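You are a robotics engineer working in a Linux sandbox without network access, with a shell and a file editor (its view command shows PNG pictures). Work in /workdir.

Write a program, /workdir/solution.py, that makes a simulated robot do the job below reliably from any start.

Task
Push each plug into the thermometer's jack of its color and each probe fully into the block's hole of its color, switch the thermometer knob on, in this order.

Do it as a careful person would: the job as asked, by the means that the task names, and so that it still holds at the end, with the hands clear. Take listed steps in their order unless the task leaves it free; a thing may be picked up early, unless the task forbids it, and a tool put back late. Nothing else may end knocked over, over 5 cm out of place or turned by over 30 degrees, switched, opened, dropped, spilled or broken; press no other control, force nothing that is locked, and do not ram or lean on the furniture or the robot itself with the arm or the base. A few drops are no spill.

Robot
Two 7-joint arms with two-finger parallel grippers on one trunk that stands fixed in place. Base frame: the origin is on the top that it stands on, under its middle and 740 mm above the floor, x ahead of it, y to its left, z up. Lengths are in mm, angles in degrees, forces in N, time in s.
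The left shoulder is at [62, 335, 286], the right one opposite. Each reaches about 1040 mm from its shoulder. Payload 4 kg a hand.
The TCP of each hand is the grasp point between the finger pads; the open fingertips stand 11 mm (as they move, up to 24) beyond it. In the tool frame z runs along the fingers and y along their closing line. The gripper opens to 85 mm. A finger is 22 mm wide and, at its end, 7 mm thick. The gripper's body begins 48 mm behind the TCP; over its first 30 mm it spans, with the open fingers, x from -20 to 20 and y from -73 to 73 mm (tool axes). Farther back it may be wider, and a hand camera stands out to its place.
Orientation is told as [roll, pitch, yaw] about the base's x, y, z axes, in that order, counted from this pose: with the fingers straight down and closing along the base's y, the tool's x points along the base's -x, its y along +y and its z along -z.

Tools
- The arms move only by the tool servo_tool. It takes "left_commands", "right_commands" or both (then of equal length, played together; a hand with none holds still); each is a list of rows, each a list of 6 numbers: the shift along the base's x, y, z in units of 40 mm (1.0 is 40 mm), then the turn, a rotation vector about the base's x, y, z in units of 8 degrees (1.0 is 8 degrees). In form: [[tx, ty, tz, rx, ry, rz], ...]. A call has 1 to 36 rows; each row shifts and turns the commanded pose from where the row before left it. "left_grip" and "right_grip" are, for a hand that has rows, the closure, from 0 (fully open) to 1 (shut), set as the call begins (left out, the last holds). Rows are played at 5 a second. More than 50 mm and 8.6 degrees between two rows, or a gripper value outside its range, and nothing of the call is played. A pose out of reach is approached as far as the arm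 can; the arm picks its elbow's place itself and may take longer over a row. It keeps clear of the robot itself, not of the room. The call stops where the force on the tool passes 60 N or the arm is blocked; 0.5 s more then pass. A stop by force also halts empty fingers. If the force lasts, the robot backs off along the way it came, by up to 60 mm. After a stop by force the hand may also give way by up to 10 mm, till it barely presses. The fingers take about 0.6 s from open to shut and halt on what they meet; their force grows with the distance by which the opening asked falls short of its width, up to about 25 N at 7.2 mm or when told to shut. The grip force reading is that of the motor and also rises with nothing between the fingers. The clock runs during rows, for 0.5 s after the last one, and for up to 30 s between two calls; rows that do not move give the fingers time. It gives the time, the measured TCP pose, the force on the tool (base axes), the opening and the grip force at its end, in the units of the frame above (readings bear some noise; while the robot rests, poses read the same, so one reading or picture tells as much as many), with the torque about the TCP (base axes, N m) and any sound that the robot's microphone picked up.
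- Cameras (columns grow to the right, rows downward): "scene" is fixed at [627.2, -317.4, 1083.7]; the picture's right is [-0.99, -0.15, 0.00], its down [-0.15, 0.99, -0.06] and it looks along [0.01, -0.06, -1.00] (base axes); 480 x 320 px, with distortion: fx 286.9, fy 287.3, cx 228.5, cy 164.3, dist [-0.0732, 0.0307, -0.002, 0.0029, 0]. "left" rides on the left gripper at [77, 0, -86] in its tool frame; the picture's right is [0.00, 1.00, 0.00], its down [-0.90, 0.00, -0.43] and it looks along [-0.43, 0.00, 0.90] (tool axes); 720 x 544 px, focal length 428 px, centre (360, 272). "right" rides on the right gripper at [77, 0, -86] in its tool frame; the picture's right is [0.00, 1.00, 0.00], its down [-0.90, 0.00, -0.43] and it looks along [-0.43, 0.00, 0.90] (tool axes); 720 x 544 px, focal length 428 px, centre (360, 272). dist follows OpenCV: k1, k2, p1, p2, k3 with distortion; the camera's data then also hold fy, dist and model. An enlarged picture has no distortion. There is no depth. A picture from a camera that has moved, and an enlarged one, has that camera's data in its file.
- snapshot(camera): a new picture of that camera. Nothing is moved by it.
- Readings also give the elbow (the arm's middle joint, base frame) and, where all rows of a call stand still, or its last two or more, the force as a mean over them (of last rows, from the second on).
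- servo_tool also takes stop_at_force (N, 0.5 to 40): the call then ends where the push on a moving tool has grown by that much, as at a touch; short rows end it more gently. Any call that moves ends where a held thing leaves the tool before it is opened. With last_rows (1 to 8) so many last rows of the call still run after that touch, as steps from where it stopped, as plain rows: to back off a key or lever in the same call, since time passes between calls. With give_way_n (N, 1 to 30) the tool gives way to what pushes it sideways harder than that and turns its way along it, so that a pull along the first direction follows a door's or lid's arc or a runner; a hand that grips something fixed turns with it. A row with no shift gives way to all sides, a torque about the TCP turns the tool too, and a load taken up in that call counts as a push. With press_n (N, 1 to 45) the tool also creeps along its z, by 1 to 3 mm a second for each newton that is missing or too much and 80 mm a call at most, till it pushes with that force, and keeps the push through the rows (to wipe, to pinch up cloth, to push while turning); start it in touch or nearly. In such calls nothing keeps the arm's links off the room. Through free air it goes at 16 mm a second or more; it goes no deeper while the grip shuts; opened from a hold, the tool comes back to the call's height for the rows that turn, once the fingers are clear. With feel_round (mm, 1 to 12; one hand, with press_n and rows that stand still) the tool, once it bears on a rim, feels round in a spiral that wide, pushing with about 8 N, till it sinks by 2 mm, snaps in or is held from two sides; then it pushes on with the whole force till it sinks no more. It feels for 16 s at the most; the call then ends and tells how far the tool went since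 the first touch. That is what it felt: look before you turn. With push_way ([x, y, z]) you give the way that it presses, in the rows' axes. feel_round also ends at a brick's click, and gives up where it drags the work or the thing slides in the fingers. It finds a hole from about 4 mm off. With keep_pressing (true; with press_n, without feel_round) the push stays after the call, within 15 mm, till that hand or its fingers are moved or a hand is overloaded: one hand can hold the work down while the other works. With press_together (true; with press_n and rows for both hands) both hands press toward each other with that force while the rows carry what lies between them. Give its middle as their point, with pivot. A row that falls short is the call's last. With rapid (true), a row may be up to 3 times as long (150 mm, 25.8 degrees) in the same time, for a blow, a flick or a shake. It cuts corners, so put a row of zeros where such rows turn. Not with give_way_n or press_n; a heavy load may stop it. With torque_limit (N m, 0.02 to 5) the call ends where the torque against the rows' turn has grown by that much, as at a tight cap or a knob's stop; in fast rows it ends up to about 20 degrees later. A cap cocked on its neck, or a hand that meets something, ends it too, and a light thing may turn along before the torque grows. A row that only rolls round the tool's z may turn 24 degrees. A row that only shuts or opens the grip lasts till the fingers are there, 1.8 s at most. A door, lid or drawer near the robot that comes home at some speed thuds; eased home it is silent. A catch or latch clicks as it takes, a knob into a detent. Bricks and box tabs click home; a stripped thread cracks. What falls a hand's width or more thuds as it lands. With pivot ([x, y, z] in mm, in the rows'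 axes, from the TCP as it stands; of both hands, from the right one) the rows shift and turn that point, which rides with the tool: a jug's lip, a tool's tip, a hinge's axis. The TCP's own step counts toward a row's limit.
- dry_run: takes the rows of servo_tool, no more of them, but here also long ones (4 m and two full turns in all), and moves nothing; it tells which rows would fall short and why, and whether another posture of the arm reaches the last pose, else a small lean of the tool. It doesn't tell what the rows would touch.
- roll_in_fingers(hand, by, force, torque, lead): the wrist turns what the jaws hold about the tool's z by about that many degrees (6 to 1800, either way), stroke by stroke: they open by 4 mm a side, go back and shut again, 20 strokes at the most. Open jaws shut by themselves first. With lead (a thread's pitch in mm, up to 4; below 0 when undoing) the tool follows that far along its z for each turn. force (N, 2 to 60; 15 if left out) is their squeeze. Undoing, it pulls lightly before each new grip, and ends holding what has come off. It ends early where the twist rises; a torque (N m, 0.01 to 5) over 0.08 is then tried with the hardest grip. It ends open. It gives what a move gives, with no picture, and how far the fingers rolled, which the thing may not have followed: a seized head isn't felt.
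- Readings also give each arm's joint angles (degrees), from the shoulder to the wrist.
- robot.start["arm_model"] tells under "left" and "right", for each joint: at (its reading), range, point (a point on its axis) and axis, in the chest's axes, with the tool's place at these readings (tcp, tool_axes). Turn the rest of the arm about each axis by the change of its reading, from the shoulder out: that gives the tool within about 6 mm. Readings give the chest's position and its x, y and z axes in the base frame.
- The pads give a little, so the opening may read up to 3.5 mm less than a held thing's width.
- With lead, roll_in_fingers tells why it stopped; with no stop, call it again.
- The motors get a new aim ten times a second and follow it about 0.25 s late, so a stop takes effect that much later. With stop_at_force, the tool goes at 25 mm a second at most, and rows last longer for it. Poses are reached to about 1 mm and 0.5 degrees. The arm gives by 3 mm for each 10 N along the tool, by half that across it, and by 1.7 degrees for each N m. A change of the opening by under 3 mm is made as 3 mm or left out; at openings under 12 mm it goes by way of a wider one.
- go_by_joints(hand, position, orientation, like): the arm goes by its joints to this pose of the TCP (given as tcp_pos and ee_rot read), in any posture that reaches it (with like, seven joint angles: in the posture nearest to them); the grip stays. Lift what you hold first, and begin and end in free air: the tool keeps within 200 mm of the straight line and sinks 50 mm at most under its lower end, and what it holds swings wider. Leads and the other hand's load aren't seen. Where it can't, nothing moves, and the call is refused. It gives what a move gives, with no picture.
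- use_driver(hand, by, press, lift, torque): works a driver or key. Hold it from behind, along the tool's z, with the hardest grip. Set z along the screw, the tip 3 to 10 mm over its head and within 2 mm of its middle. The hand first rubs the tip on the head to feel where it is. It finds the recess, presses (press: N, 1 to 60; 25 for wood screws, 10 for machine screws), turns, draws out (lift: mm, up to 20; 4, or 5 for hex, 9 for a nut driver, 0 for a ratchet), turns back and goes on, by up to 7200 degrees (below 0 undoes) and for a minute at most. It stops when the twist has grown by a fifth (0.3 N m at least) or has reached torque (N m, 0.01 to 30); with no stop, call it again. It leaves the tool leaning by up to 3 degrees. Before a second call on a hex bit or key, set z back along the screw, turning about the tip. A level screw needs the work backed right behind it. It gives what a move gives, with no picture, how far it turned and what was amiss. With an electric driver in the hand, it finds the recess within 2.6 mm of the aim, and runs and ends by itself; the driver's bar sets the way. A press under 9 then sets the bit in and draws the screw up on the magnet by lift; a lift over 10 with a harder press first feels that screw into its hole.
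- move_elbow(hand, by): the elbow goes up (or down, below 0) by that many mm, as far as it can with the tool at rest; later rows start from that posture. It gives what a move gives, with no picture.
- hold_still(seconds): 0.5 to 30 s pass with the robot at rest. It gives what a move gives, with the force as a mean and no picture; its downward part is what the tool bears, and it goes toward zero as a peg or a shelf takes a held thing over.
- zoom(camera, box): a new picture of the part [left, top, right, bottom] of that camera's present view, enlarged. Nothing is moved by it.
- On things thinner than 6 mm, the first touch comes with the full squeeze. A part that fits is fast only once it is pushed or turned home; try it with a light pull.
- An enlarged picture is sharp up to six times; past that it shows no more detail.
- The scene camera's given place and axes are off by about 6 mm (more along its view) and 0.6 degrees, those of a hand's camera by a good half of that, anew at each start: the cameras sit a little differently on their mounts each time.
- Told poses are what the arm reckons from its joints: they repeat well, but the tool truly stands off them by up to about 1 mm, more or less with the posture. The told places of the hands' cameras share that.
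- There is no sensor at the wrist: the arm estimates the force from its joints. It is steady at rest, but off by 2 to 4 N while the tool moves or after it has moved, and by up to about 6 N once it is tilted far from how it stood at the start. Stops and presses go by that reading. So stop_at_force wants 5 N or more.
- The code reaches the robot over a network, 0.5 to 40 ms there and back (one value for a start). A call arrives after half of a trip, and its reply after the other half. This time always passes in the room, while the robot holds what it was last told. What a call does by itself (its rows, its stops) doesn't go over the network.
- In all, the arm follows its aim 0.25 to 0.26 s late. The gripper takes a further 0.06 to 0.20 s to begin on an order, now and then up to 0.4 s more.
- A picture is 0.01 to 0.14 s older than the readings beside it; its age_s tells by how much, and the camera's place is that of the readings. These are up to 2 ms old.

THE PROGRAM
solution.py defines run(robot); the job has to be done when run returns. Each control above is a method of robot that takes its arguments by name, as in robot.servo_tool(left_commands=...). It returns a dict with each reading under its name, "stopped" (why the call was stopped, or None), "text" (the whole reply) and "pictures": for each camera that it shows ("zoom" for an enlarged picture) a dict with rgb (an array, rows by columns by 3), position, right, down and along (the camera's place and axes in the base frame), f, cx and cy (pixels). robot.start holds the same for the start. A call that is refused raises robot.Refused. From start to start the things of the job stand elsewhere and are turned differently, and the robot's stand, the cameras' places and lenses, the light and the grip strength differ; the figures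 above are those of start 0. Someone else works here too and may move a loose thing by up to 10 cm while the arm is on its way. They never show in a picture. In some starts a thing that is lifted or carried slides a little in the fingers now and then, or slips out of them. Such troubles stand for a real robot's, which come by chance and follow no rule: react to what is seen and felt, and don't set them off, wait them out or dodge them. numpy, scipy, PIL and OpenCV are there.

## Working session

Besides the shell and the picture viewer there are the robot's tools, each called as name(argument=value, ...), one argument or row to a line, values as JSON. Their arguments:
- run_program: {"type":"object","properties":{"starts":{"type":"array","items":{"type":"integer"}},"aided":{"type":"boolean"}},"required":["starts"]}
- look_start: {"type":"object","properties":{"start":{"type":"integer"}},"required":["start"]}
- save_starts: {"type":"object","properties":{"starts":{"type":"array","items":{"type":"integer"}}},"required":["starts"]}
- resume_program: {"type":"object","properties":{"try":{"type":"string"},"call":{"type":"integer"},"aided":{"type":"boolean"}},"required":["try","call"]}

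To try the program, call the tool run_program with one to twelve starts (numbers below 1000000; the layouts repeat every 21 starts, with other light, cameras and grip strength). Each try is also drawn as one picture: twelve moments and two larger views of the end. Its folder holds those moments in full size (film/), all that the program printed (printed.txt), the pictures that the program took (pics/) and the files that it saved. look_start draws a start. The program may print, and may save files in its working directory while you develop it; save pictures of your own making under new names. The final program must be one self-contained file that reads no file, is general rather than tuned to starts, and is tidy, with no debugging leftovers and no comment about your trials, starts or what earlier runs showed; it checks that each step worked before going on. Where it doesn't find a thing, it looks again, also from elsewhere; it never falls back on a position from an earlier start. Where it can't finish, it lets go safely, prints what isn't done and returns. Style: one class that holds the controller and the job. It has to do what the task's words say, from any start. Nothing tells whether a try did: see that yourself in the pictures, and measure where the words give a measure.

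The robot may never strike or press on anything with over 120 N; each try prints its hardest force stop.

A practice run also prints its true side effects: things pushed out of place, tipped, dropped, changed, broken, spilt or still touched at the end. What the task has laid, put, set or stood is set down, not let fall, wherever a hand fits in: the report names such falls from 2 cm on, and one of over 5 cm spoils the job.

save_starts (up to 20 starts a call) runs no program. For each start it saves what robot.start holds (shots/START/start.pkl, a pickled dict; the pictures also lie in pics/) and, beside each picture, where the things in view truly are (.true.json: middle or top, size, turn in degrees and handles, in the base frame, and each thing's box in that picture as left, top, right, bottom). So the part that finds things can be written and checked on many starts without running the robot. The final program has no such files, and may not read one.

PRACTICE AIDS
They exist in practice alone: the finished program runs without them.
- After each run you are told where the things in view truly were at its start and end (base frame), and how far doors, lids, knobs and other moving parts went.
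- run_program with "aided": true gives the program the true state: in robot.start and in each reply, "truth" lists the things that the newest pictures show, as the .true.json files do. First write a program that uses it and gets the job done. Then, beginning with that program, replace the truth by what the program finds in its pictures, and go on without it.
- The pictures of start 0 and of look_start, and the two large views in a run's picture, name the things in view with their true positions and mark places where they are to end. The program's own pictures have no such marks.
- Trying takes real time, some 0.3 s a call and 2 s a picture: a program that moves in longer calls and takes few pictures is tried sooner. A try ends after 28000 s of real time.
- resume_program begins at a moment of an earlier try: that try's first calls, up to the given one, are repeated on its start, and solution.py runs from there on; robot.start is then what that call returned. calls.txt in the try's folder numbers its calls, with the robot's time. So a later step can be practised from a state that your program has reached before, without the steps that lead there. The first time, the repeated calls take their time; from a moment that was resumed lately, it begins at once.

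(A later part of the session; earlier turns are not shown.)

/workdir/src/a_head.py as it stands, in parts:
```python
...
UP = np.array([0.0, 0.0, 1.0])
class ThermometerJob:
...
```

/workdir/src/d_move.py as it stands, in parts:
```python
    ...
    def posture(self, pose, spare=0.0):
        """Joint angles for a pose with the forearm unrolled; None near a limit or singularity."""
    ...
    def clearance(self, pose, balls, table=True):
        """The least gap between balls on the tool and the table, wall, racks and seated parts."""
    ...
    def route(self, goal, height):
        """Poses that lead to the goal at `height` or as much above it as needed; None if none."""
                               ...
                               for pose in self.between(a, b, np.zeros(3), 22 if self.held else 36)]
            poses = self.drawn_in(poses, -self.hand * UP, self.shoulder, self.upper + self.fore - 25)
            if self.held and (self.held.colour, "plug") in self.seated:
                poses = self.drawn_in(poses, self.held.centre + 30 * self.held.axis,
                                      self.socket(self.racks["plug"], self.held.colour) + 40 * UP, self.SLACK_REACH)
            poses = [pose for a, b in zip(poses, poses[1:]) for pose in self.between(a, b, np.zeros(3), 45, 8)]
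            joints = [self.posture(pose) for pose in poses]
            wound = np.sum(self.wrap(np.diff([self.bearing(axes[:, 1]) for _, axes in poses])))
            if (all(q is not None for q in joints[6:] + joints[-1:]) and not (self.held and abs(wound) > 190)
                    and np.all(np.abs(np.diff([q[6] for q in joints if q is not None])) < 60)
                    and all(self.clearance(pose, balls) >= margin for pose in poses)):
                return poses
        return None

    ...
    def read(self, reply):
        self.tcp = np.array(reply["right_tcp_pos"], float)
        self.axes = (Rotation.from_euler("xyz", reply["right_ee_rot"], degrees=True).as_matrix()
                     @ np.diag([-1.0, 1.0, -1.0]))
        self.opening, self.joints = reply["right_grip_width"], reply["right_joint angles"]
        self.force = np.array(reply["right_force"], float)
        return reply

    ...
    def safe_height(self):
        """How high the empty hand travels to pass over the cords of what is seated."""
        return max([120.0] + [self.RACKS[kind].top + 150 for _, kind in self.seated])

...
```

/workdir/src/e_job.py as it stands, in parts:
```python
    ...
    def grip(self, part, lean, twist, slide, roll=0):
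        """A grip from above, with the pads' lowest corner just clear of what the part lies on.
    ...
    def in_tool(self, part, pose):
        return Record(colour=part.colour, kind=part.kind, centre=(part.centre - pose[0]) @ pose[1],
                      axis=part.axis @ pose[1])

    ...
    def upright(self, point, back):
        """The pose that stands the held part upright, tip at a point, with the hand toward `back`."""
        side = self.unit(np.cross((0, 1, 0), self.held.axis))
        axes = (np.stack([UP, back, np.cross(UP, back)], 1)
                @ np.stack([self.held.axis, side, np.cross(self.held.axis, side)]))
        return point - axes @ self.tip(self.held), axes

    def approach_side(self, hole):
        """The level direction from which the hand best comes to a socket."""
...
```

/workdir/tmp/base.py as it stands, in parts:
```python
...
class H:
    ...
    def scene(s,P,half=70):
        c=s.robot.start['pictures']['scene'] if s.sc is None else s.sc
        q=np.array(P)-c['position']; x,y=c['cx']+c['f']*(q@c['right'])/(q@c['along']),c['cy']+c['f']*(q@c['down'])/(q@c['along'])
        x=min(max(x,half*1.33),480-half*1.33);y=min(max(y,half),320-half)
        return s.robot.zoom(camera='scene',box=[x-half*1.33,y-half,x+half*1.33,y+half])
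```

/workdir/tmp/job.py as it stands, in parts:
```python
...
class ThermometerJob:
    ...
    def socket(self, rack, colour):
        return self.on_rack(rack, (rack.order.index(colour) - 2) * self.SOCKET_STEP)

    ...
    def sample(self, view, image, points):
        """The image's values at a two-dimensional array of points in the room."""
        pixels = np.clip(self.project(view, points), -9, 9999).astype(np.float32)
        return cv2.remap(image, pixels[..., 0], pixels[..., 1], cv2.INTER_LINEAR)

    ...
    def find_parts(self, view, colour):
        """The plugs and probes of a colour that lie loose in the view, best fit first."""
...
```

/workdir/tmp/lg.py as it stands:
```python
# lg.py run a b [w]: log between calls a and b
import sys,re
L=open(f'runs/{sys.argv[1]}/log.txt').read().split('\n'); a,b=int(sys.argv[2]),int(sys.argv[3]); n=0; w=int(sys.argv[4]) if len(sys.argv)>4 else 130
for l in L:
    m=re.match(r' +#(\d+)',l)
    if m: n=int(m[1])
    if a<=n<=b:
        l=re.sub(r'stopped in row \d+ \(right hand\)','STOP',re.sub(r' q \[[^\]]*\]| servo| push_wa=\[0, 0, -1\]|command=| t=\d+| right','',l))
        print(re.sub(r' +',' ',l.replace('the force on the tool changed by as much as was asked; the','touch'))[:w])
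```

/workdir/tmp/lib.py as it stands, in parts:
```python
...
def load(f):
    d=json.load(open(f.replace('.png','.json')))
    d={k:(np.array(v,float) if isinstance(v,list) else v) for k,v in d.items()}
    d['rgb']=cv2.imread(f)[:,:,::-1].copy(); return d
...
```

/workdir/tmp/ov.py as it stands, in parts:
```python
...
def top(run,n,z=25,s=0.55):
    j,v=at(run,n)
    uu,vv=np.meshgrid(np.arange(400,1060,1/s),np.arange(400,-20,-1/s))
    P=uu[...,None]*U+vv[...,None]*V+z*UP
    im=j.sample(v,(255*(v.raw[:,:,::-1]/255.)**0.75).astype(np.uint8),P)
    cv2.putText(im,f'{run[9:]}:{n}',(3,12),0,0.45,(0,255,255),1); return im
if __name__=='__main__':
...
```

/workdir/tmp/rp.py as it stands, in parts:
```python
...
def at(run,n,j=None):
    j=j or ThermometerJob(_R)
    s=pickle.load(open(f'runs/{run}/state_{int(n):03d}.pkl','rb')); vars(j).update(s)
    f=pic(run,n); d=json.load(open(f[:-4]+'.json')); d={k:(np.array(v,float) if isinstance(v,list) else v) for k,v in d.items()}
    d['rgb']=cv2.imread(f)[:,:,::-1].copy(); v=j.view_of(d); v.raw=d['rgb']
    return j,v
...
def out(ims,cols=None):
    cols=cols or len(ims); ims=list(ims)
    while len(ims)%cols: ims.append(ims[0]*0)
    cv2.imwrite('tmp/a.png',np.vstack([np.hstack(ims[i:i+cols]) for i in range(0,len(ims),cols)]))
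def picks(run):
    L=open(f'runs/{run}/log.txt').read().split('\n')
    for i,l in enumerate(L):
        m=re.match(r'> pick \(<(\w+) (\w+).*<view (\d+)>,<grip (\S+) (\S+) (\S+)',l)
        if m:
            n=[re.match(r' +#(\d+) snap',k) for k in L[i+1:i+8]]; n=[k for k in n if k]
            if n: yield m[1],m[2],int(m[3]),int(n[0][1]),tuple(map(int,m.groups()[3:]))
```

```bash
cd /workdir && cat > tmp/t30.py <<'E'
from rp import *
import inspect as I, textwrap
src=textwrap.dedent(I.getsource(ThermometerJob.route)).replace("        if (all(q is","        print(len(via),rise,draw,len(poses),'none',[i for i,q in enumerate(joints) if q is None],'wound %.0f'%wound,'jump %.0f'%np.abs(np.diff([q[6] for q in joints if q is not None])).max(),'clr %.1f/%.1f'%(min(self.clearance(p,balls) for p in poses),margin),int(np.argmin([self.clearance(p,balls) for p in poses])))\n        if (all(q is")
exec(src); ThermometerJob.route=route
j,v=at('016_start0',137); j.opening=45
p=[p for p in j.find_parts(v,'red') if p.kind=='plug'][0]
g=j.grip(p,-35,0,0); goal=(g.pose[0]+55*UP,g.pose[1]); print(j.posture((j.tcp,j.axes)),j.posture(goal))
j.route(goal,j.safe_height())
j,v=at('016_start1',279); 
p=[p for p in j.find_parts(v,'red') if p.kind=='probe'][0]
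g=j.grip(p,28,0,7); j.held=j.in_tool(p,g.pose); j.tcp,j.axes=g.pose[0]+45*UP,g.pose[1]; j.opening=13.7
hole=j.socket(j.racks['probe'],'red'); back=j.approach_side(hole); goal=j.upright(hole+55*UP+145*back,back); print(j.posture((j.tcp,j.axes)),j.posture(goal))
j.route(goal,190)
E
python3 tmp/t30.py;  python3 tmp/lg.py 016_start4 300 322 | grep -v '^ \?\['
```

```text
[-39.6  57.2 -21.9  51.5   0.   57.7  50.4] [-39.5  76.9 -34.8  25.9   0.   69.9  75.4]
0 0 0 9 none [] wound 21 jump 5 clr 3.3/4.6 5
0 0 60 10 none [] wound 21 jump 6 clr 0.9/4.6 8
0 30 0 10 none [] wound 21 jump 5 clr 1.9/4.6 5
0 30 60 12 none [] wound 21 jump 5 clr -0.6/4.6 9
0 70 0 13 none [] wound 21 jump 5 clr 1.6/4.6 8
0 70 60 14 none [] wound 21 jump 5 clr -2.0/4.6 11
0 120 0 16 none [] wound 21 jump 5 clr 2.1/4.6 11
0 120 60 16 none [] wound 21 jump 5 clr -0.9/4.6 13
0 180 0 19 none [] wound 21 jump 4 clr 1.4/4.6 14
0 180 60 20 none [] wound 21 jump 5 clr -2.0/4.6 16
1 0 0 22 none [] wound 21 jump 7 clr 3.3/4.6 18
1 0 60 23 none [] wound 21 jump 8 clr 0.9/4.6 21
1 30 0 23 none [] wound 21 jump 7 clr 1.9/4.6 18
1 30 60 25 none [] wound 21 jump 7 clr -0.6/4.6 22
1 70 0 26 none [] wound 21 jump 7 clr 1.6/4.6 21
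1 70 60 27 none [] wound 21 jump 7 clr -2.0/4.6 24
1 120 0 29 none [] wound 21 jump 7 clr 2.1/4.6 24
1 120 60 29 none [] wound 21 jump 7 clr -0.9/4.6 26
1 180 0 32 none [] wound 21 jump 7 clr 1.4/4.6 27
1 180 60 33 none [] wound 21 jump 7 clr -2.0/4.6 29
[-24.   68.4  -9.1  39.8   0.   98.9 -18.3] None
0 0 0 22 none [5, 20, 21] wound 74 jump 8 clr 45.0/8.0 0
0 0 60 22 none [20, 21] wound 74 jump 9 clr 47.8/8.0 0
0 30 0 23 none [4, 5, 6, 21, 22] wound 74 jump 9 clr 46.1/8.0 0
0 30 60 24 none [22, 23] wound 74 jump 9 clr 46.3/8.0 0
0 70 0 26 none [4, 5, 6, 7, 8, 9, 24, 25] wound 74 jump 9 clr 45.9/8.0 0
0 70 60 26 none [23, 24, 25] wound 74 jump 8 clr 47.7/8.0 0
0 120 0 30 none [4, 5, 6, 7, 8, 9, 10, 11, 29] wound 74 jump 8 clr 46.5/8.0 0
0 120 60 31 none [8, 9, 10, 11, 27, 28, 29, 30] wound 74 jump 8 clr 46.5/8.0 0
0 180 0 40 none [4, 5, 6, 7, 8, 9, 10, 11, 12, 13, 14, 15, 16, 17, 39] wound 74 jump 15 clr 46.2/8.0 0
0 180 60 40 none [7, 8, 9, 10, 11, 12, 13, 14, 15, 16, 17, 37, 38, 39] wound 74 jump 14 clr 47.4/8.0 0
1 0 0 24 none [5, 22, 23] wound 74 jump 8 clr 45.0/8.0 0
1 0 60 24 none [22, 23] wound 74 jump 8 clr 47.8/8.0 0
1 30 0 25 none [4, 5, 6, 23, 24] wound 74 jump 8 clr 46.1/8.0 0
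1 30 60 26 none [24, 25] wound 74 jump 8 clr 46.3/8.0 0
1 70 0 28 none [4, 5, 6, 7, 8, 9, 26, 27] wound 74 jump 9 clr 45.9/8.0 0
1 70 60 28 none [25, 26, 27] wound 74 jump 8 clr 47.7/8.0 0
1 120 0 32 none [4, 5, 6, 7, 8, 9, 10, 11, 12, 31] wound 74 jump 10 clr 46.5/8.0 0
1 120 60 33 none [8, 9, 10, 11, 29, 30, 31, 32] wound 74 jump 8 clr 46.5/8.0 0
1 180 0 42 none [4, 5, 6, 7, 8, 9, 10, 11, 12, 13, 14, 15, 16, 17, 18, 41] wound 74 jump 8 clr 46.2/8.0 0
1 180 60 42 none [7, 8, 9, 10, 11, 12, 13, 14, 15, 16, 17, 18, 39, 40, 41] wound 74 jump 8 clr 47.4/8.0 0
 #300 3 [603.7 200.9 176.6] F [ 2.9 1.5 -1.1] w 27.3 
> install ((yellow,probe))
 #301 3 grip=0.0 [603.7 201. 176.2] F [ 2.5 1.3 -1.1] w 85.3 
> sweep (((yellow,probe)))
 #302 9 [606.6 92.1 346.3] F [1.2 0.2 0.2] w 85.3 
 #303 snapshot
loose (<yellow probe c=[844.9 153.2 7. ] hd=113 sl=0 m=0.08>,<green probe c=[429.2 137. 7. ] hd=25 sl=0 m=0.06>,<purple probe c=[5
> inspect ((yellow,probe))
 #304 13 [845.7 81.9 145. ] F [ 1.6 0.4 -0.2] w 85.3 
 #305 snapshot
< inspect (<yellow probe c=[843.6 151.9 7. ] hd=113 sl=0 m=0.08>,<view 305>)
 truth [855.6 124.5 7. ] hd 291.0 tilt 90 err [-0.2 -0.1 -0. ]
< choose_grip None
< choose_grip <grip -55 0 0 r0 cost 8>
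> hover (<yellow probe c=[843.6 151.9 7. ] hd=113 sl=0 m=0.08>,<view 305>,<grip -55 0 0 r0 cost 8>)
 #306 3 grip=0.47 [845.7 82. 145.3] F [ 1.7 0.3 -0.2] w 45.1 
 #307 15 [847. 142.4 78.3] F [1.7 2. 0.5] w 45.1 
 #308 snapshot
< hover <yellow probe c=[843.4 151.8 7. ] hd=113 sl=0 m=0.09>
 truth [855.6 124.5 7. ] hd 291.0 tilt 90 err [-0.6 -0.4 -0. ]
> pick (<yellow probe c=[843.4 151.8 7. ] hd=113 sl=0 m=0.09>,<grip -55 0 0 r0 cost -1>)
 #309 3 grip=0.71 [847. 142.3 78.4] F [1.8 1.8 0.5] w 25.1 
 #310 3 [847.2 142.2 39.2] F [ 0.8 2.5 -0.4] w 25.1 
 #311 7 stop_at=6 [847.9 141.9 22.5] F [0.2 0.4 2.6] w 25.1 
 #312 4 grip=1.0 [848.2 141.9 22.7] F [0.4 1.3 2.6] w 13.5 
 #313 4 [847.6 142.1 65.3] F [ 0.8 2. -1.1] w 13.5 
> lay_down ()
 #314 29 [765.3 53.2 53.3] F [-1.2 -0.4 2.3] w 13.5 
 #315 13 stop_at=6 [764.7 52.9 22.4] F [-0.6 -0.2 0.9] w 13.5 STOP: touch
 #316 3 grip=0.67 [764.7 53. 22.4] F [-0.5 0.3 1.1] w 28.4 
 #317 4 [740.4 53. 84.4] F [-1.6 -0.6 -0.3] w 28.1 
> inspect ((yellow,probe))
 #318 22 [777. -19. 145.] F [2.4 1.7 1. ] w 28.1 
 #319 snapshot
< inspect (<yellow probe c=[772.8 57.4 7. ] hd=25 sl=-0 m=0.07>,<view 319>)
 truth [745.3 43.8 7. ] hd 26.0 tilt 90 err [ 0.2 1. -0. ]
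< choose_grip <grip 28 0 7 r0 cost 4>
> hover (<yellow probe c=[772.8 57.4 7. ] hd=25 sl=-0 m=0.07>,<view 319>,<grip 28 0 7 r0 cost 4>)
 #320 3 grip=0.47 [777. -19. 145.1] F [2.4 1.6 0.9] w 45.1 
> unwind ([777. -19. 190.],[[ 0.6 0.7 0.3]
 #321 3 [777.3 -19.2 191.1] F [ 1. 0.1 -0.6] w 45.1 
 #322 go_by hand=right positio=[536.0, -562.8, 190.0] orienta=[0.0, 23.60000000000001, -134.99999999999997] like=[-62.473428621722
> unwind ([777.1 -19.1 190. ],[[ 0.6 0.7 0.3]
```

View /workdir/runs/016_start16/film.png

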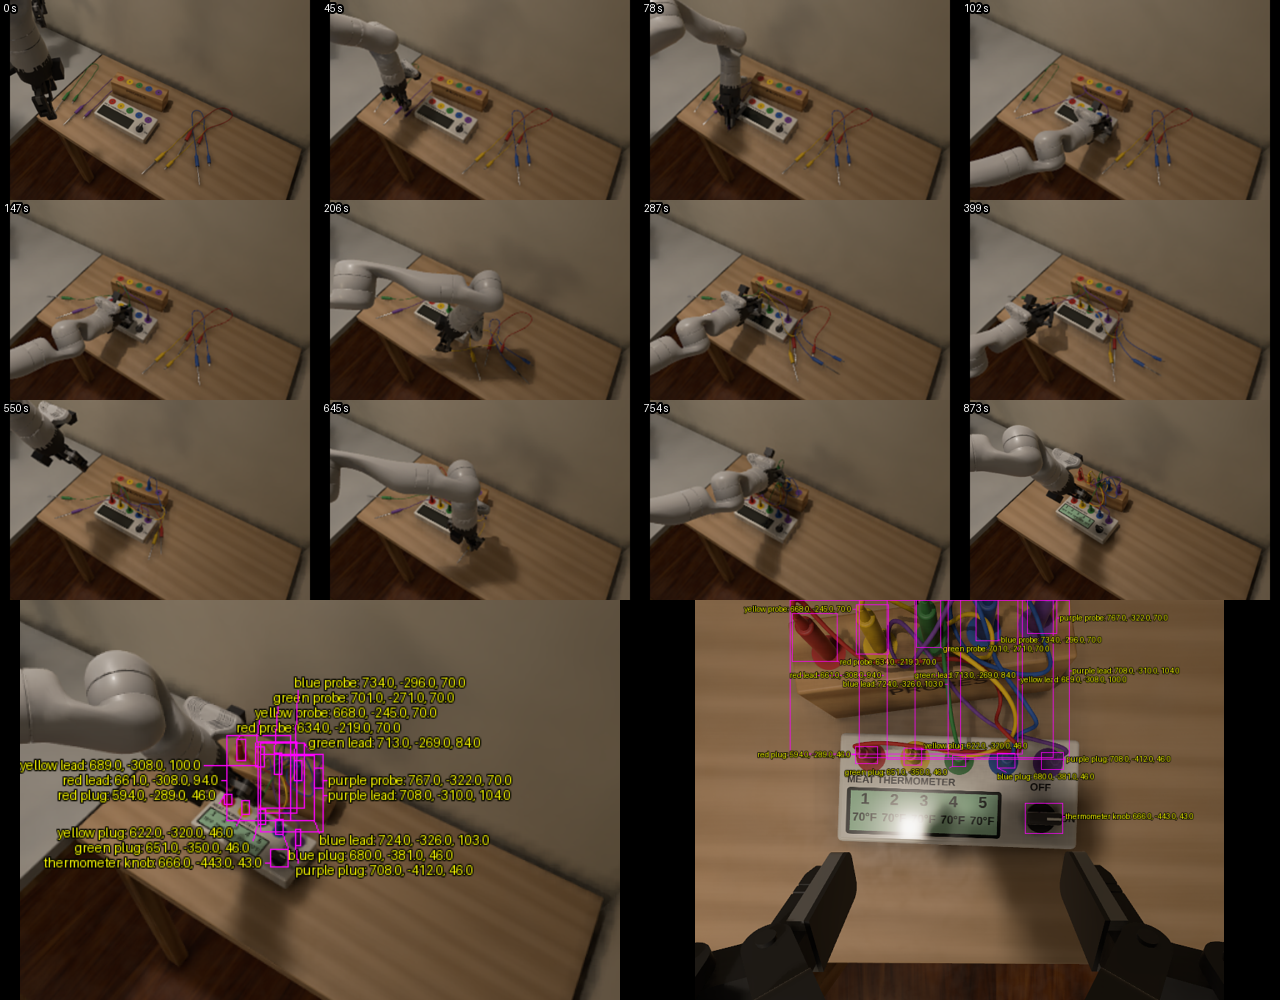

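```bash
cd /workdir && python3 - <<'E'
import cv2,glob,numpy as np
ims=[cv2.resize((255*(cv2.imread(glob.glob(f'shots/{s}/pics/*scene.png')[0])/255.)**0.6).astype(np.uint8),None,fx=.6,fy=.6) for s in range(0,20)]
cv2.imwrite('tmp/a.png',np.vstack([np.hstack(ims[i:i+5]) for i in range(0,20,5)]))
E
```

```text
(no output)
```

View /workdir/tmp/a.png

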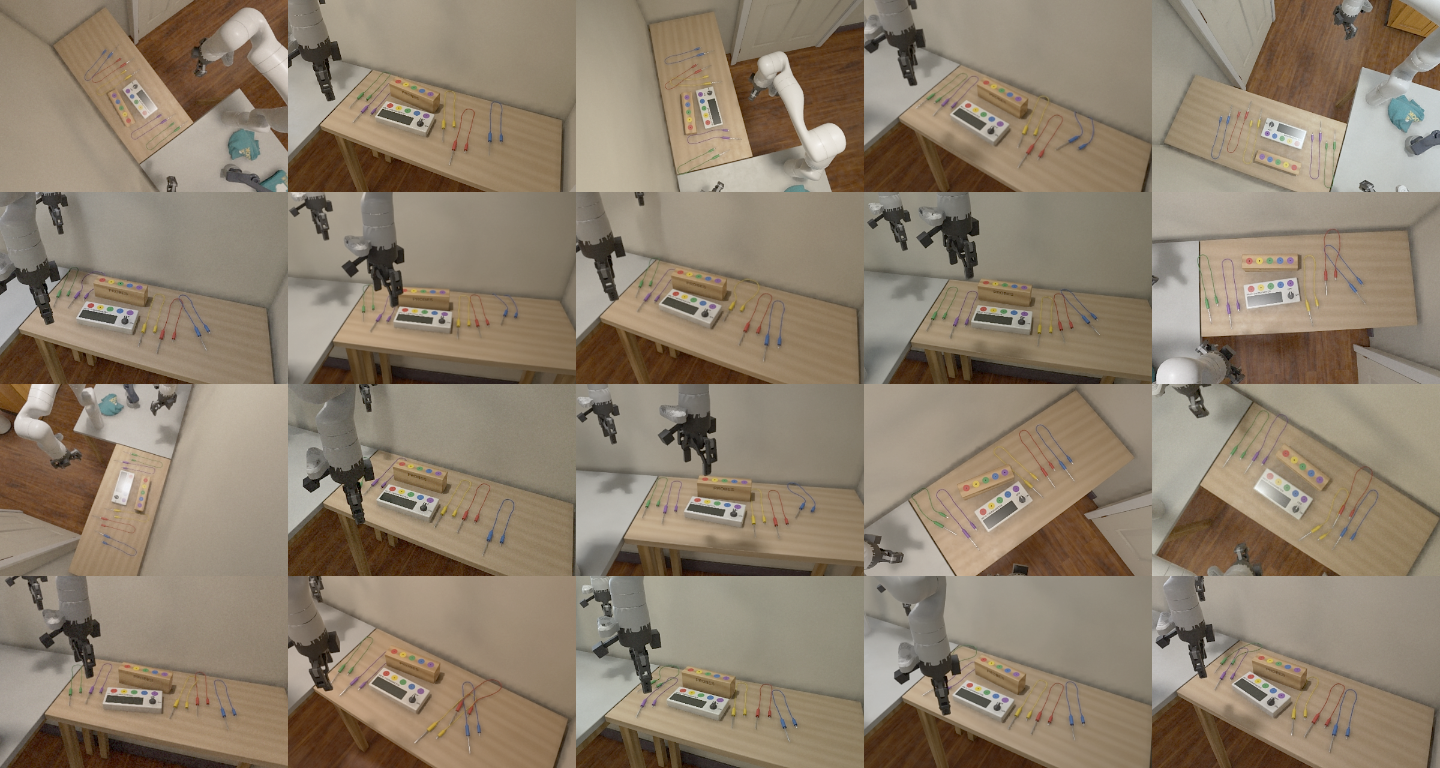

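```bash
cd /workdir && cat > tmp/t31.py <<'E'
from rp import *
ims=[]
for s in (2,4,9,10,13):
    f=glob.glob(f'shots/{s}/pics/*scene.png')[0]; d=json.load(open(f[:-4]+'.json')); im=(255*(cv2.imread(f)/255.)**0.6).astype(np.uint8)
    uu,vv=np.meshgrid(np.arange(200,1600,5),np.arange(500,-1000,-5)); P=uu[...,None]*U+vv[...,None]*V-740*UP
    R=np.array([d['right'],d['down'],d['along']]); L=(P-d['position'])@R.T
    px,_=cv2.projectPoints(L.reshape(-1,1,3),np.zeros(3),np.zeros(3),np.array([[d.get('fx',d.get('f')),0,d['cx']],[0,d['fy'],d['cy']],[0,0,1.]]),np.array(d['dist'],float))
    px=px.reshape(*uu.shape,2).astype(np.float32); o=cv2.remap(im,px[...,0],px[...,1],1)
    for u in range(200,1600,200): cv2.line(o,((u-200)//5,0),((u-200)//5,300),(0,255,255) if u==1000 else (90,90,90),1)
    for v in range(400,-1000,-200): cv2.line(o,(0,(500-v)//5),(280,(500-v)//5),(0,255,255) if v==0 else (90,90,90),1)
    cv2.circle(o,((276-200)//5,(500+191)//5),3,(0,0,255),-1); cv2.circle(o,((276-200)//5,(500+191)//5),int(735/5),(0,0,255),1)
    ims.append(o)
out(ims)
E
python3 tmp/t31.py
```

```text
(no output)
```

View /workdir/tmp/a.png

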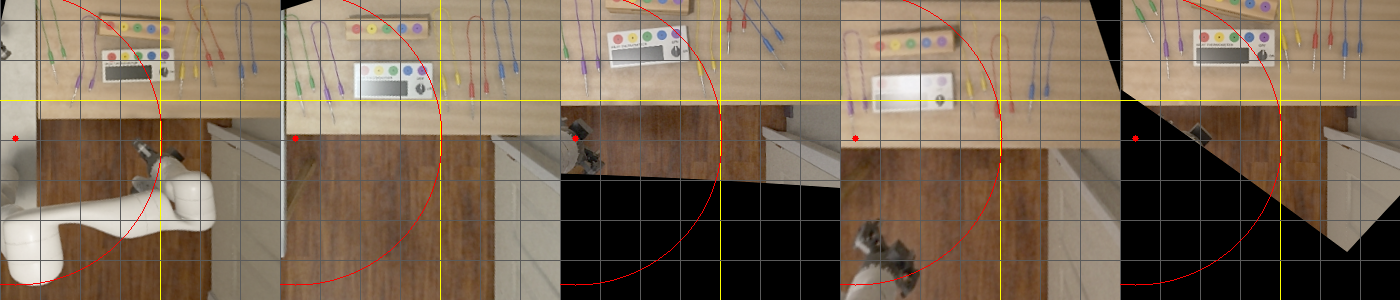

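```bash
cd /workdir && for s in 4 10 17 19; do echo == $s; grep -n -E '^> install \(\(\w+,probe|^< (fit_held|standing_out|find_hole|enter)' runs/016_start$s/log.txt | awk '/install .*probe/{p=1} p' | cut -c1-90 | head -0; python3 - <<E
import re
L=open('runs/016_start$s/log.txt').read().split('\n'); n=0
for l in L:
    m=re.match(r' +#(\d+) snap',l)
    if m: n=m[1]
    if l.startswith('> install') and 'probe' in l: print('\n',l[11:-1],end=' ')
    if l.startswith('< fit_held') and 'probe' in l: print('held@'+n,l.split('m=')[1][:-1],end='; ')
    if l.startswith('< standing'): print('out@'+n,l.split()[-1],end='; ')
print()
E
done | grep -v '^ (.*) $'
```

```text
== 4
out@48 0.75; out@84 0.75; out@130 0.50; out@178 1.25; out@228 0.75; 
 (blue,probe) held@248 41.41; out@265 -0.50; 
 (red,probe) held@283 39.08; out@299 0.25; 
 (green,probe) held@357 29.88; out@378 4.75; out@387 3.00; out@396 3.25; 
 (purple,probe) held@463 33.95; out@478 0.25; 
== 10
out@55 9.75; out@59 4.75; out@73 7.75; out@81 None; out@114 -0.25; out@161 -0.50; out@210 0.50; out@260 -0.50; 
 (blue,probe) held@280 49.47; out@293 2.00; 
 (red,probe) held@311 41.47; out@323 -0.25; 
 (yellow,probe) held@355 49.13; out@371 0.00; 
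 (green,probe) held@390 26.84; out@405 -0.75; 
 (purple,probe) held@424 61.89; held@426 44.75; out@437 0.00; 
== 17
out@48 -0.75; out@80 0.50; out@126 0.25; out@176 0.50; out@225 0.75; 
 (blue,probe) held@246 11.33; out@260 0.00; 
 (red,probe) held@293 59.53; held@295 92.90; 
 (red,probe) held@323 15.23; out@337 -0.75; 
 (yellow,probe) held@369 31.44; out@385 4.00; out@389 3.00; out@404 2.50; out@419 2.00; 
 (green,probe) held@486 12.60; out@503 6.25; out@507 5.25; out@522 4.25; out@533 3.50; 
 (purple,probe) held@603 23.77; out@618 -0.25; 
== 19
out@50 0.00; out@98 0.25; out@144 0.25; out@196 2.25; out@259 1.00; 
 (blue,probe) held@281 40.90; out@296 -1.00; 
 (red,probe) held@421 16.71; out@433 -0.50; 
 (yellow,probe) held@466 21.51; held@468 51.81; out@478 -1.25; out@482 3.25; out@491 0.75; 
 (green,probe) held@510 23.25; out@526 0.25; 
 (purple,probe) held@545 48.81; held@556 35.54; out@568 0.50; 
```

```bash
cd /workdir && python3 tmp/pv.py 016_start4 1.2 4 357 378 016_start10:280 293 016_start17:369 385 486 503 crop=220,130,500,430
```

```text
(no output)
```

View /workdir/tmp/a.png

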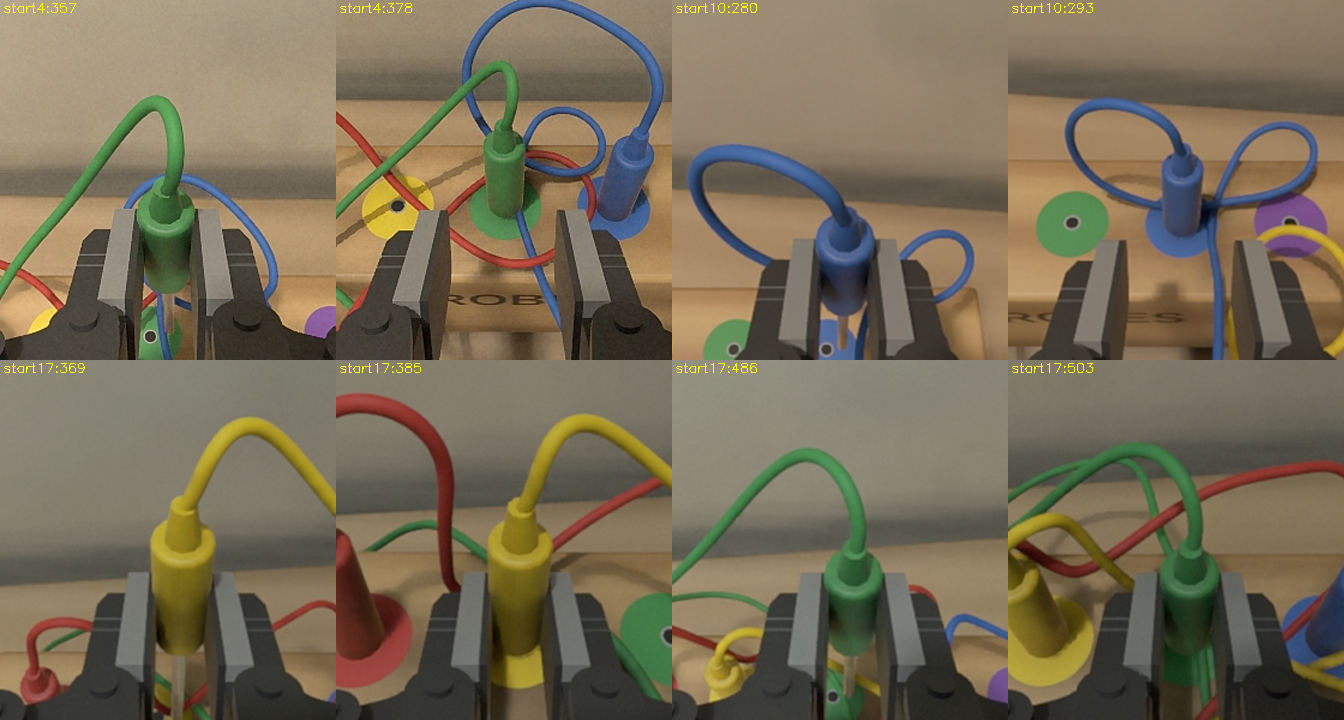

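```bash
cd /workdir && cat > tmp/bl.py <<'E'
# bl.py run...: block/thermometer crop of the first sweep view before each probe install
from rp import *
import sys
def top(run,n,z=70,s=0.8):
    j,v=at(run,n)
    uu,vv=np.meshgrid(np.arange(530,880,1/s),np.arange(410,90,-1/s))
    P=uu[...,None]*U+vv[...,None]*V+z*UP
    im=j.sample(v,(255*(v.raw[:,:,::-1]/255.)**0.75).astype(np.uint8),P)
    cv2.putText(im,f'{run[9:]}:{n}',(3,12),0,0.45,(0,255,255),1); return im
ims=[]
for run in sys.argv[1:]:
    L=open(f'runs/{run}/log.txt').read().split('\n'); seen=set(); row=[]
    for i,l in enumerate(L):
        if l.startswith('> install') and 'probe' in l and l not in seen:
            seen.add(l); m=[re.match(r' +#(\d+) snap',k) for k in L[i+1:i+12]]; m=[k for k in m if k]
            row.append(top(run,m[0][1]))
    if row: ims+=row+[row[0]*0]*(5-len(row))
out(ims,5)
E
python3 tmp/bl.py 016_start4 016_start10 016_start16 016_start17 016_start19
```

```text
(no output)
```

View /workdir/tmp/a.png

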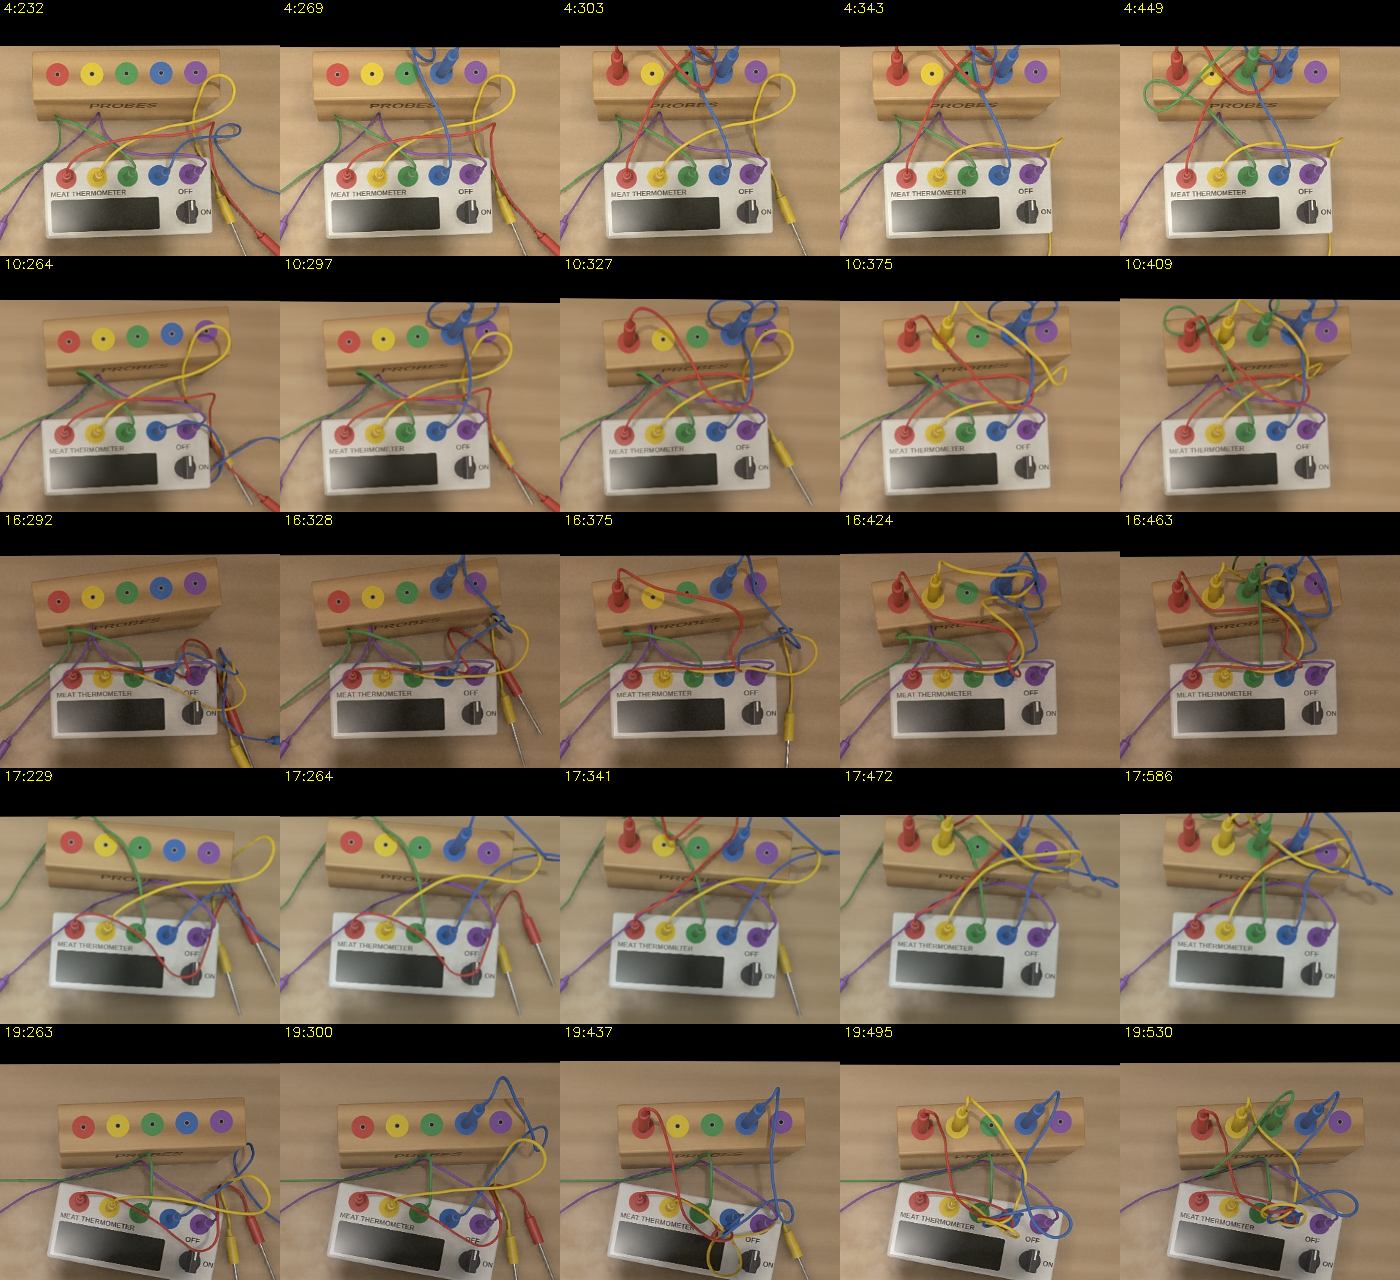

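```bash
cd /workdir && python3 tmp/lg.py 016_start4 358 378 110; echo;  python3 tmp/lg.py 016_start10 281 293 110; echo; python3 tmp/lg.py 016_start10 312 323 110; python3 - <<'E'
import pickle
for r,n,c in (('4',378,'green'),('4',387,'green'),('10',293,'blue'),('17',389,'yellow'),('17',404,'yellow'),('17',419,'yellow'),('17',507,'green'),('17',522,'green'),('17',533,'green'),('19',482,'yellow')):
    print(r,n,pickle.load(open(f'runs/016_start{r}/state_{n}.pkl','rb'))['truth'][c+' probe']['centre'],end='; ')
E
```

```text
 #358 1 [687. 293.2 199.6] F [ 1.2 1.6 -1.4] w 13.5 
 #359 4 stop_at=6 [687.3 293.4 188.9] F [ 0. 2.5 -0.8] w 13.5 
 #360 2 [686.2 293.2 188.8] F [-0.1 2.6 0. ] w 13.5 
 #361 2 [687.4 293.4 188.6] F [0.7 2.7 0. ] w 13.5 
 #362 5 stop_at=6 [687. 293.7 176.8] F [ 1.4 1.4 -1.9] w 13.5 
< enter True
 #363 14 stop_at=12 [686.5 293.7 147.9] F [ 2.6 3. -1.2] w 13.5 STOP: touch
 #364 6 press_n=16.0 [686.7 294.7 147.8] F [-2.3 -3.1 15. ] w 13.5 
 #365 6 press_n=16.0 [686.8 294.5 148. ] F [-2.1 -2.3 15.9] w 13.5 
 #366 7 press_n=16.0 [686.7 294.7 148.3] F [-2.3 -3.3 16.1] w 13.5 
 #367 8 press_n=16.0 [686.7 293.2 132.2] F [-1.1 5.3 9.4] w 13.5 
 #368 6 press_n=16.0 [686.5 293.2 118.2] F [-0.3 3.1 7.3] w 13.5 
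 #369 6 press_n=16.0 [686.8 293.5 116.8] F [-0.8 -0.5 14.9] w 13.5 
 #370 7 press_n=16.0 [685.6 292.9 116.4] F [ 2. 4.2 15.4] w 13.5 
 #371 7 press_n=16.0 [686.2 292.6 115.5] F [ 0.3 4.8 15.1] w 13.5 
 #372 7 press_n=16.0 [686.1 292.2 114.8] F [ 0.6 4.3 15.5] w 13.2 
 #373 8 press_n=16.0 [686.2 293.8 115. ] F [-1.6 1.7 15.9] w 13.2 heard: snap
 #374 6 press_n=4 [686.2 293.8 117.7] F [0. 3.8 7.2] w 13.2 
 #375 3 grip=0.68 [686.3 293.7 117.6] F [ 0.7 2.4 -0.2] w 27.3 
 #376 1 [685.8 292.5 123.6] F [ 2.1 2.4 -1.6] w 27.3 
 #377 3 [687.3 255.4 149.2] F [ 0.8 3.4 -1.2] w 27.3 
 #378 snapshot
< standing_out 4.75

 #281 1 [741.4 288.6 199.1] F [ 0.1 -2.1 -2.1] w 13.6 
 #282 4 stop_at=6 [741.4 288.7 187.1] F [ 0.7 -1.6 -1.2] w 13.6 
 #283 2 [741.4 289.4 188.2] F [ 0.8 -1.2 -2. ] w 13.6 
 #284 2 [742.5 288.7 188. ] F [ 0.6 -1.1 -2. ] w 13.6 
 #285 5 stop_at=6 [742.4 289.3 174.6] F [ 0.6 -0.7 -1.3] w 13.6 
< enter True
 #286 14 stop_at=12 [742. 289.6 123. ] F [-0.1 -0.4 3. ] w 13.6 
 #287 6 press_n=14.0 [741.5 289.8 113.9] F [-1.3 -2.2 7.7] w 13.6 heard: snap
 #288 6 press_n=14.0 [741.5 289.6 113.8] F [-2.1 -2.9 13.7] w 13.6 
 #289 6 press_n=4 [741.5 290. 114.9] F [-0.7 -1.6 6. ] w 13.6 
 #290 3 grip=0.68 [741.6 289.8 114.9] F [ 0.6 -0.1 -2.3] w 27.2 
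 #291 1 [741. 289. 120.9] F [ 1.5 1.2 -2.7] w 27.2 
 #292 3 [744. 251.9 146.6] F [ 0.8 -1.2 -3.5] w 27.2 
 #293 snapshot
< standing_out 2.00

 #312 1 [616. 277.5 201.2] F [ 1.8 -1.6 -1.2] w 13.2 
 #313 4 stop_at=6 [615.9 277.9 189.9] F [ 1.6 -1.6 -0.8] w 13.2 
 #314 2 [616.2 277.8 190.3] F [ 1.7 -1.6 -0.9] w 13.2 
 #315 5 stop_at=6 [616.6 278.3 177.7] F [ 0.4 -1.4 -1.6] w 13.2 
< enter True
 #316 14 stop_at=12 [616.2 279. 124.1] F [-0. -1.3 2.9] w 13.2 
 #317 6 press_n=15.1 [615.9 279.4 112.9] F [ 0.9 -2.9 8. ] w 13.2 heard: snap
 #318 6 press_n=15.1 [615.8 279.4 112.8] F [ 1. -2.3 14.5] w 13.2 
 #319 6 press_n=4 [615.7 279.4 112.9] F [2.2 0.3 5.5] w 13.2 
 #320 3 grip=0.68 [615.7 279.3 112.9] F [ 1.4 -1.3 -1. ] w 27.2 
 #321 1 [614.1 277.7 120.4] F [ 1.1 -2.2 -2.6] w 27.2 
 #322 3 [617.3 239.4 144.7] F [ 0.4 -1.2 -2.6] w 27.2 
 #323 snapshot
< standing_out -0.25
4 378 [706.0, -263.0, 74.0]; 4 387 [706.0, -263.0, 73.0]; 10 293 [741.0, -305.0, 73.0]; 17 389 [685.0, -245.0, 72.0]; 17 404 [685.0, -245.0, 72.0]; 17 419 [685.0, -245.0, 72.0]; 17 507 [712.0, -277.0, 75.0]; 17 522 [712.0, -277.0, 74.0]; 17 533 [712.0, -277.0, 73.0]; 19 482 [673.0, -280.0, 73.0]; 
```

```bash
cd /workdir && ls runs/016_start10/film/ && python3 - <<'E'
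import cv2,glob
f=sorted(glob.glob('runs/016_start10/pics/*right.png'))[-1]
cv2.imwrite('tmp/a.png',cv2.imread(f)[0:330,120:600])
E
```

```text
00_0s.png
01_45s.png
02_70s.png
03_107s.png
04_134s.png
05_193s.png
06_239s.png
07_338s.png
08_421s.png
09_582s.png
10_682s.png
11_769s.png
```

View /workdir/tmp/a.png

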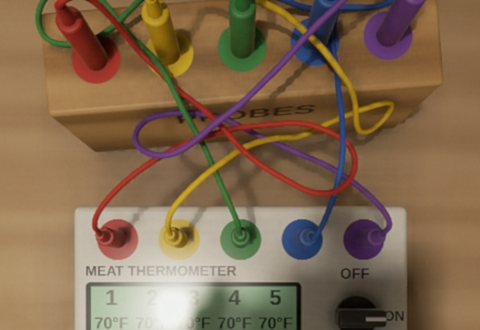

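```bash
cd /workdir && cat tmp/exp_head.py && cat tmp/ed.py && cp tmp/exp_head.py solution.py && cat >> solution.py <<'E'

def run(robot):
    def s(rows,**k):
        r=robot.servo_tool(right_commands=rows,**k)
        print(r['right_tcp_pos'],r.get('right_mean force',r['right_force']),r['right_grip_width'],(r['stopped'] or '')[:30],[l for l in r['text'].split('\n') if 'heard' in l]); return r
    for i in range(12):
        s([[0,0,2.5/40,0,0,0]]+[[0]*6]*3)
    r=robot.snapshot(camera='right')
    print([(t['name'],t['centre']) for t in r['truth'] if t['name'] in('green probe','probe block')])
E
```

```text
import numpy as np
U=np.array([1,-1,0])/2**.5;V=np.array([1,1,0])/2**.5;UP=np.array([0,0,1.])
np.set_printoptions(precision=1,suppress=True,linewidth=200)
def uv(p): p=np.asarray(p,float); return np.array([p@U,p@V,p[2]])
class X:
    def __init__(s,robot): s.r=robot; s.show('start',robot.start)
    def show(s,tag,r): print(tag,uv(r['right_tcp_pos']),r['right_ee_rot'],'F',uv(r['right_force']),'T',uv(r['right_torque']),r['right_grip_width'],(r.get('stopped') or '')[:30],'SNAP' if 'snap' in r['text'] else '')
    def rows(s,tag,rows,**k):
        R=[[*((U*r[0]+V*r[1]+UP*r[2])/40).tolist(),*(((U*r[3]+V*r[4]+UP*r[5])/8).tolist() if len(r)>3 else [0,0,0])] for r in rows]
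        r=s.r.servo_tool(right_commands=R,**k); s.show(tag,r); return r
    def truth(s,name):
        r=s.r.snapshot(camera='right')
        for t in r.get('truth') or []:
            if t['name']==name: print('  truth',uv(t['centre']),t.get('yaw'),t.get('tilt'))
Z=(0,0,0);DOWN=[0,0,-1]
def sub(f,old,new,cnt=1):
    s=open(f).read(); assert s.count(old)>=1,(f,old); open(f,'w').write(s.replace(old,new) if cnt==0 else s.replace(old,new,cnt))
def between(f,a,b,new):
    s=open(f).read(); i=s.index(a); k=s.index(b,i) if b else len(s); open(f,'w').write(s[:i]+new+s[k:])
H,I,G,C,D,J,Z=['/workdir/src/'+n for n in 'a_head.py a2_init.py b_geom.py c_see.py d_move.py e_job.py z_dev.py'.split()]
```

resume_program(
  try="016_start4",
  call=374,
  aided=true,
)

```text
start 4: the program ran to its end; ended at 647 s after 13 calls; force stops 0; side effects: th green probe is still touched; picture: runs/017_start4/film.png
truly, at the start (base frame, mm): red lead middle [862.0, -489.0, 2.0]; red plug middle [794.0, -596.0, 6.0], turned -42.0 degrees; red probe middle [738.0, -591.0, 7.0], turned -42.0 degrees; yellow lead middle [809.0, -405.0, 2.0]; yellow plug middle [752.0, -518.0, 6.0], turned -36.0 degrees; yellow probe middle [698.0, -520.0, 7.0], turned -36.0 degrees; green lead middle [485.0, -105.0, 2.0]; green plug middle [436.0, -222.0, 6.0], turned -32.0 degrees; green probe middle [382.0, -227.0, 7.0], turned -32.0 degrees; blue lead middle [956.0, -502.0, 2.0]; blue plug middle [898.0, -614.0, 6.0], turned -37.0 degrees; blue probe middle [843.0, -615.0, 7.0], turned -37.0 degrees; purple lead middle [530.0, -179.0, 2.0]; purple plug middle [484.0, -297.0, 6.0], turned -31.0 degrees; purple probe middle [429.0, -304.0, 7.0], turned -31.0 degrees; thermometer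 knob middle [654.0, -453.0, 43.0], turned to 0.0 degrees (shut 0.0, open 90.0)
truly, at the end (base frame, mm): red lead middle [667.0, -258.0, 102.0]; red probe middle [644.0, -205.0, 70.0], turned 150.0 degrees; yellow lead middle [679.0, -413.0, 46.0]; yellow probe middle [558.0, -496.0, 7.0], turned -109.0 degrees; green lead middle [647.0, -253.0, 105.0]; green plug middle [630.0, -354.0, 46.0], turned -33.0 degrees; green probe middle [705.0, -264.0, 100.0], turned -176.0 degrees; blue lead middle [716.0, -284.0, 106.0]; blue probe middle [735.0, -293.0, 70.0], turned -69.0 degrees; purple lead middle [617.0, -300.0, 41.0]; purple plug middle [692.0, -412.0, 46.0], turned -45.0 degrees; purple probe middle [416.0, -291.0, 7.0], turned -69.0 degrees; thermometer knob middle [652.0, -446.0, 43.0], turned to 0.0 degrees (shut 0.0, open 90.0); probe block middle [705.0, -264.0, 40.0], turned -44.0 degrees; meat thermometer middle [611.0, -375.0, 17.0], turned -43.0 degrees
truly, parts that move: thermometer knob turns from 0 (shut) to 90 (open) degrees: 0 at the start, 0 to 0 on the way, 0 at the end
[692.8, -277.8, 117.6] [4.62, 1.41, 0.6] 13.2  []
[692.5, -277.9, 117.6] [5.06, 1.25, -1.52] 13.5  []
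[691.6, -278.4, 119.2] [3.82, 1.43, -5.25] 13.5  []
[691.5, -278.5, 123.1] [2.5, 0.91, -5.54] 13.5  []
[691.7, -278.3, 124.7] [2.44, 1.52, -6.29] 13.5  []
[691.6, -278.4, 127.7] [2.44, -0.56, -6.6] 13.5  []
[691.6, -278.2, 130.4] [2.12, 0.03, -5.91] 13.5  []
[691.7, -278.4, 132.7] [1.91, 0.35, -6.08] 13.2  []
[691.6, -278.2, 135.3] [2.08, -0.37, -6.67] 13.2  []
[691.6, -278.4, 137.5] [3.05, -0.68, -6.77] 13.2  []
[691.8, -278.2, 140.1] [2.87, 0.41, -7.07] 13.2  []
[691.7, -278.3, 144.2] [2.62, 1.06, -7.3] 13.2  []
[('green probe', [705.0, -264.0, 100.0])]
```

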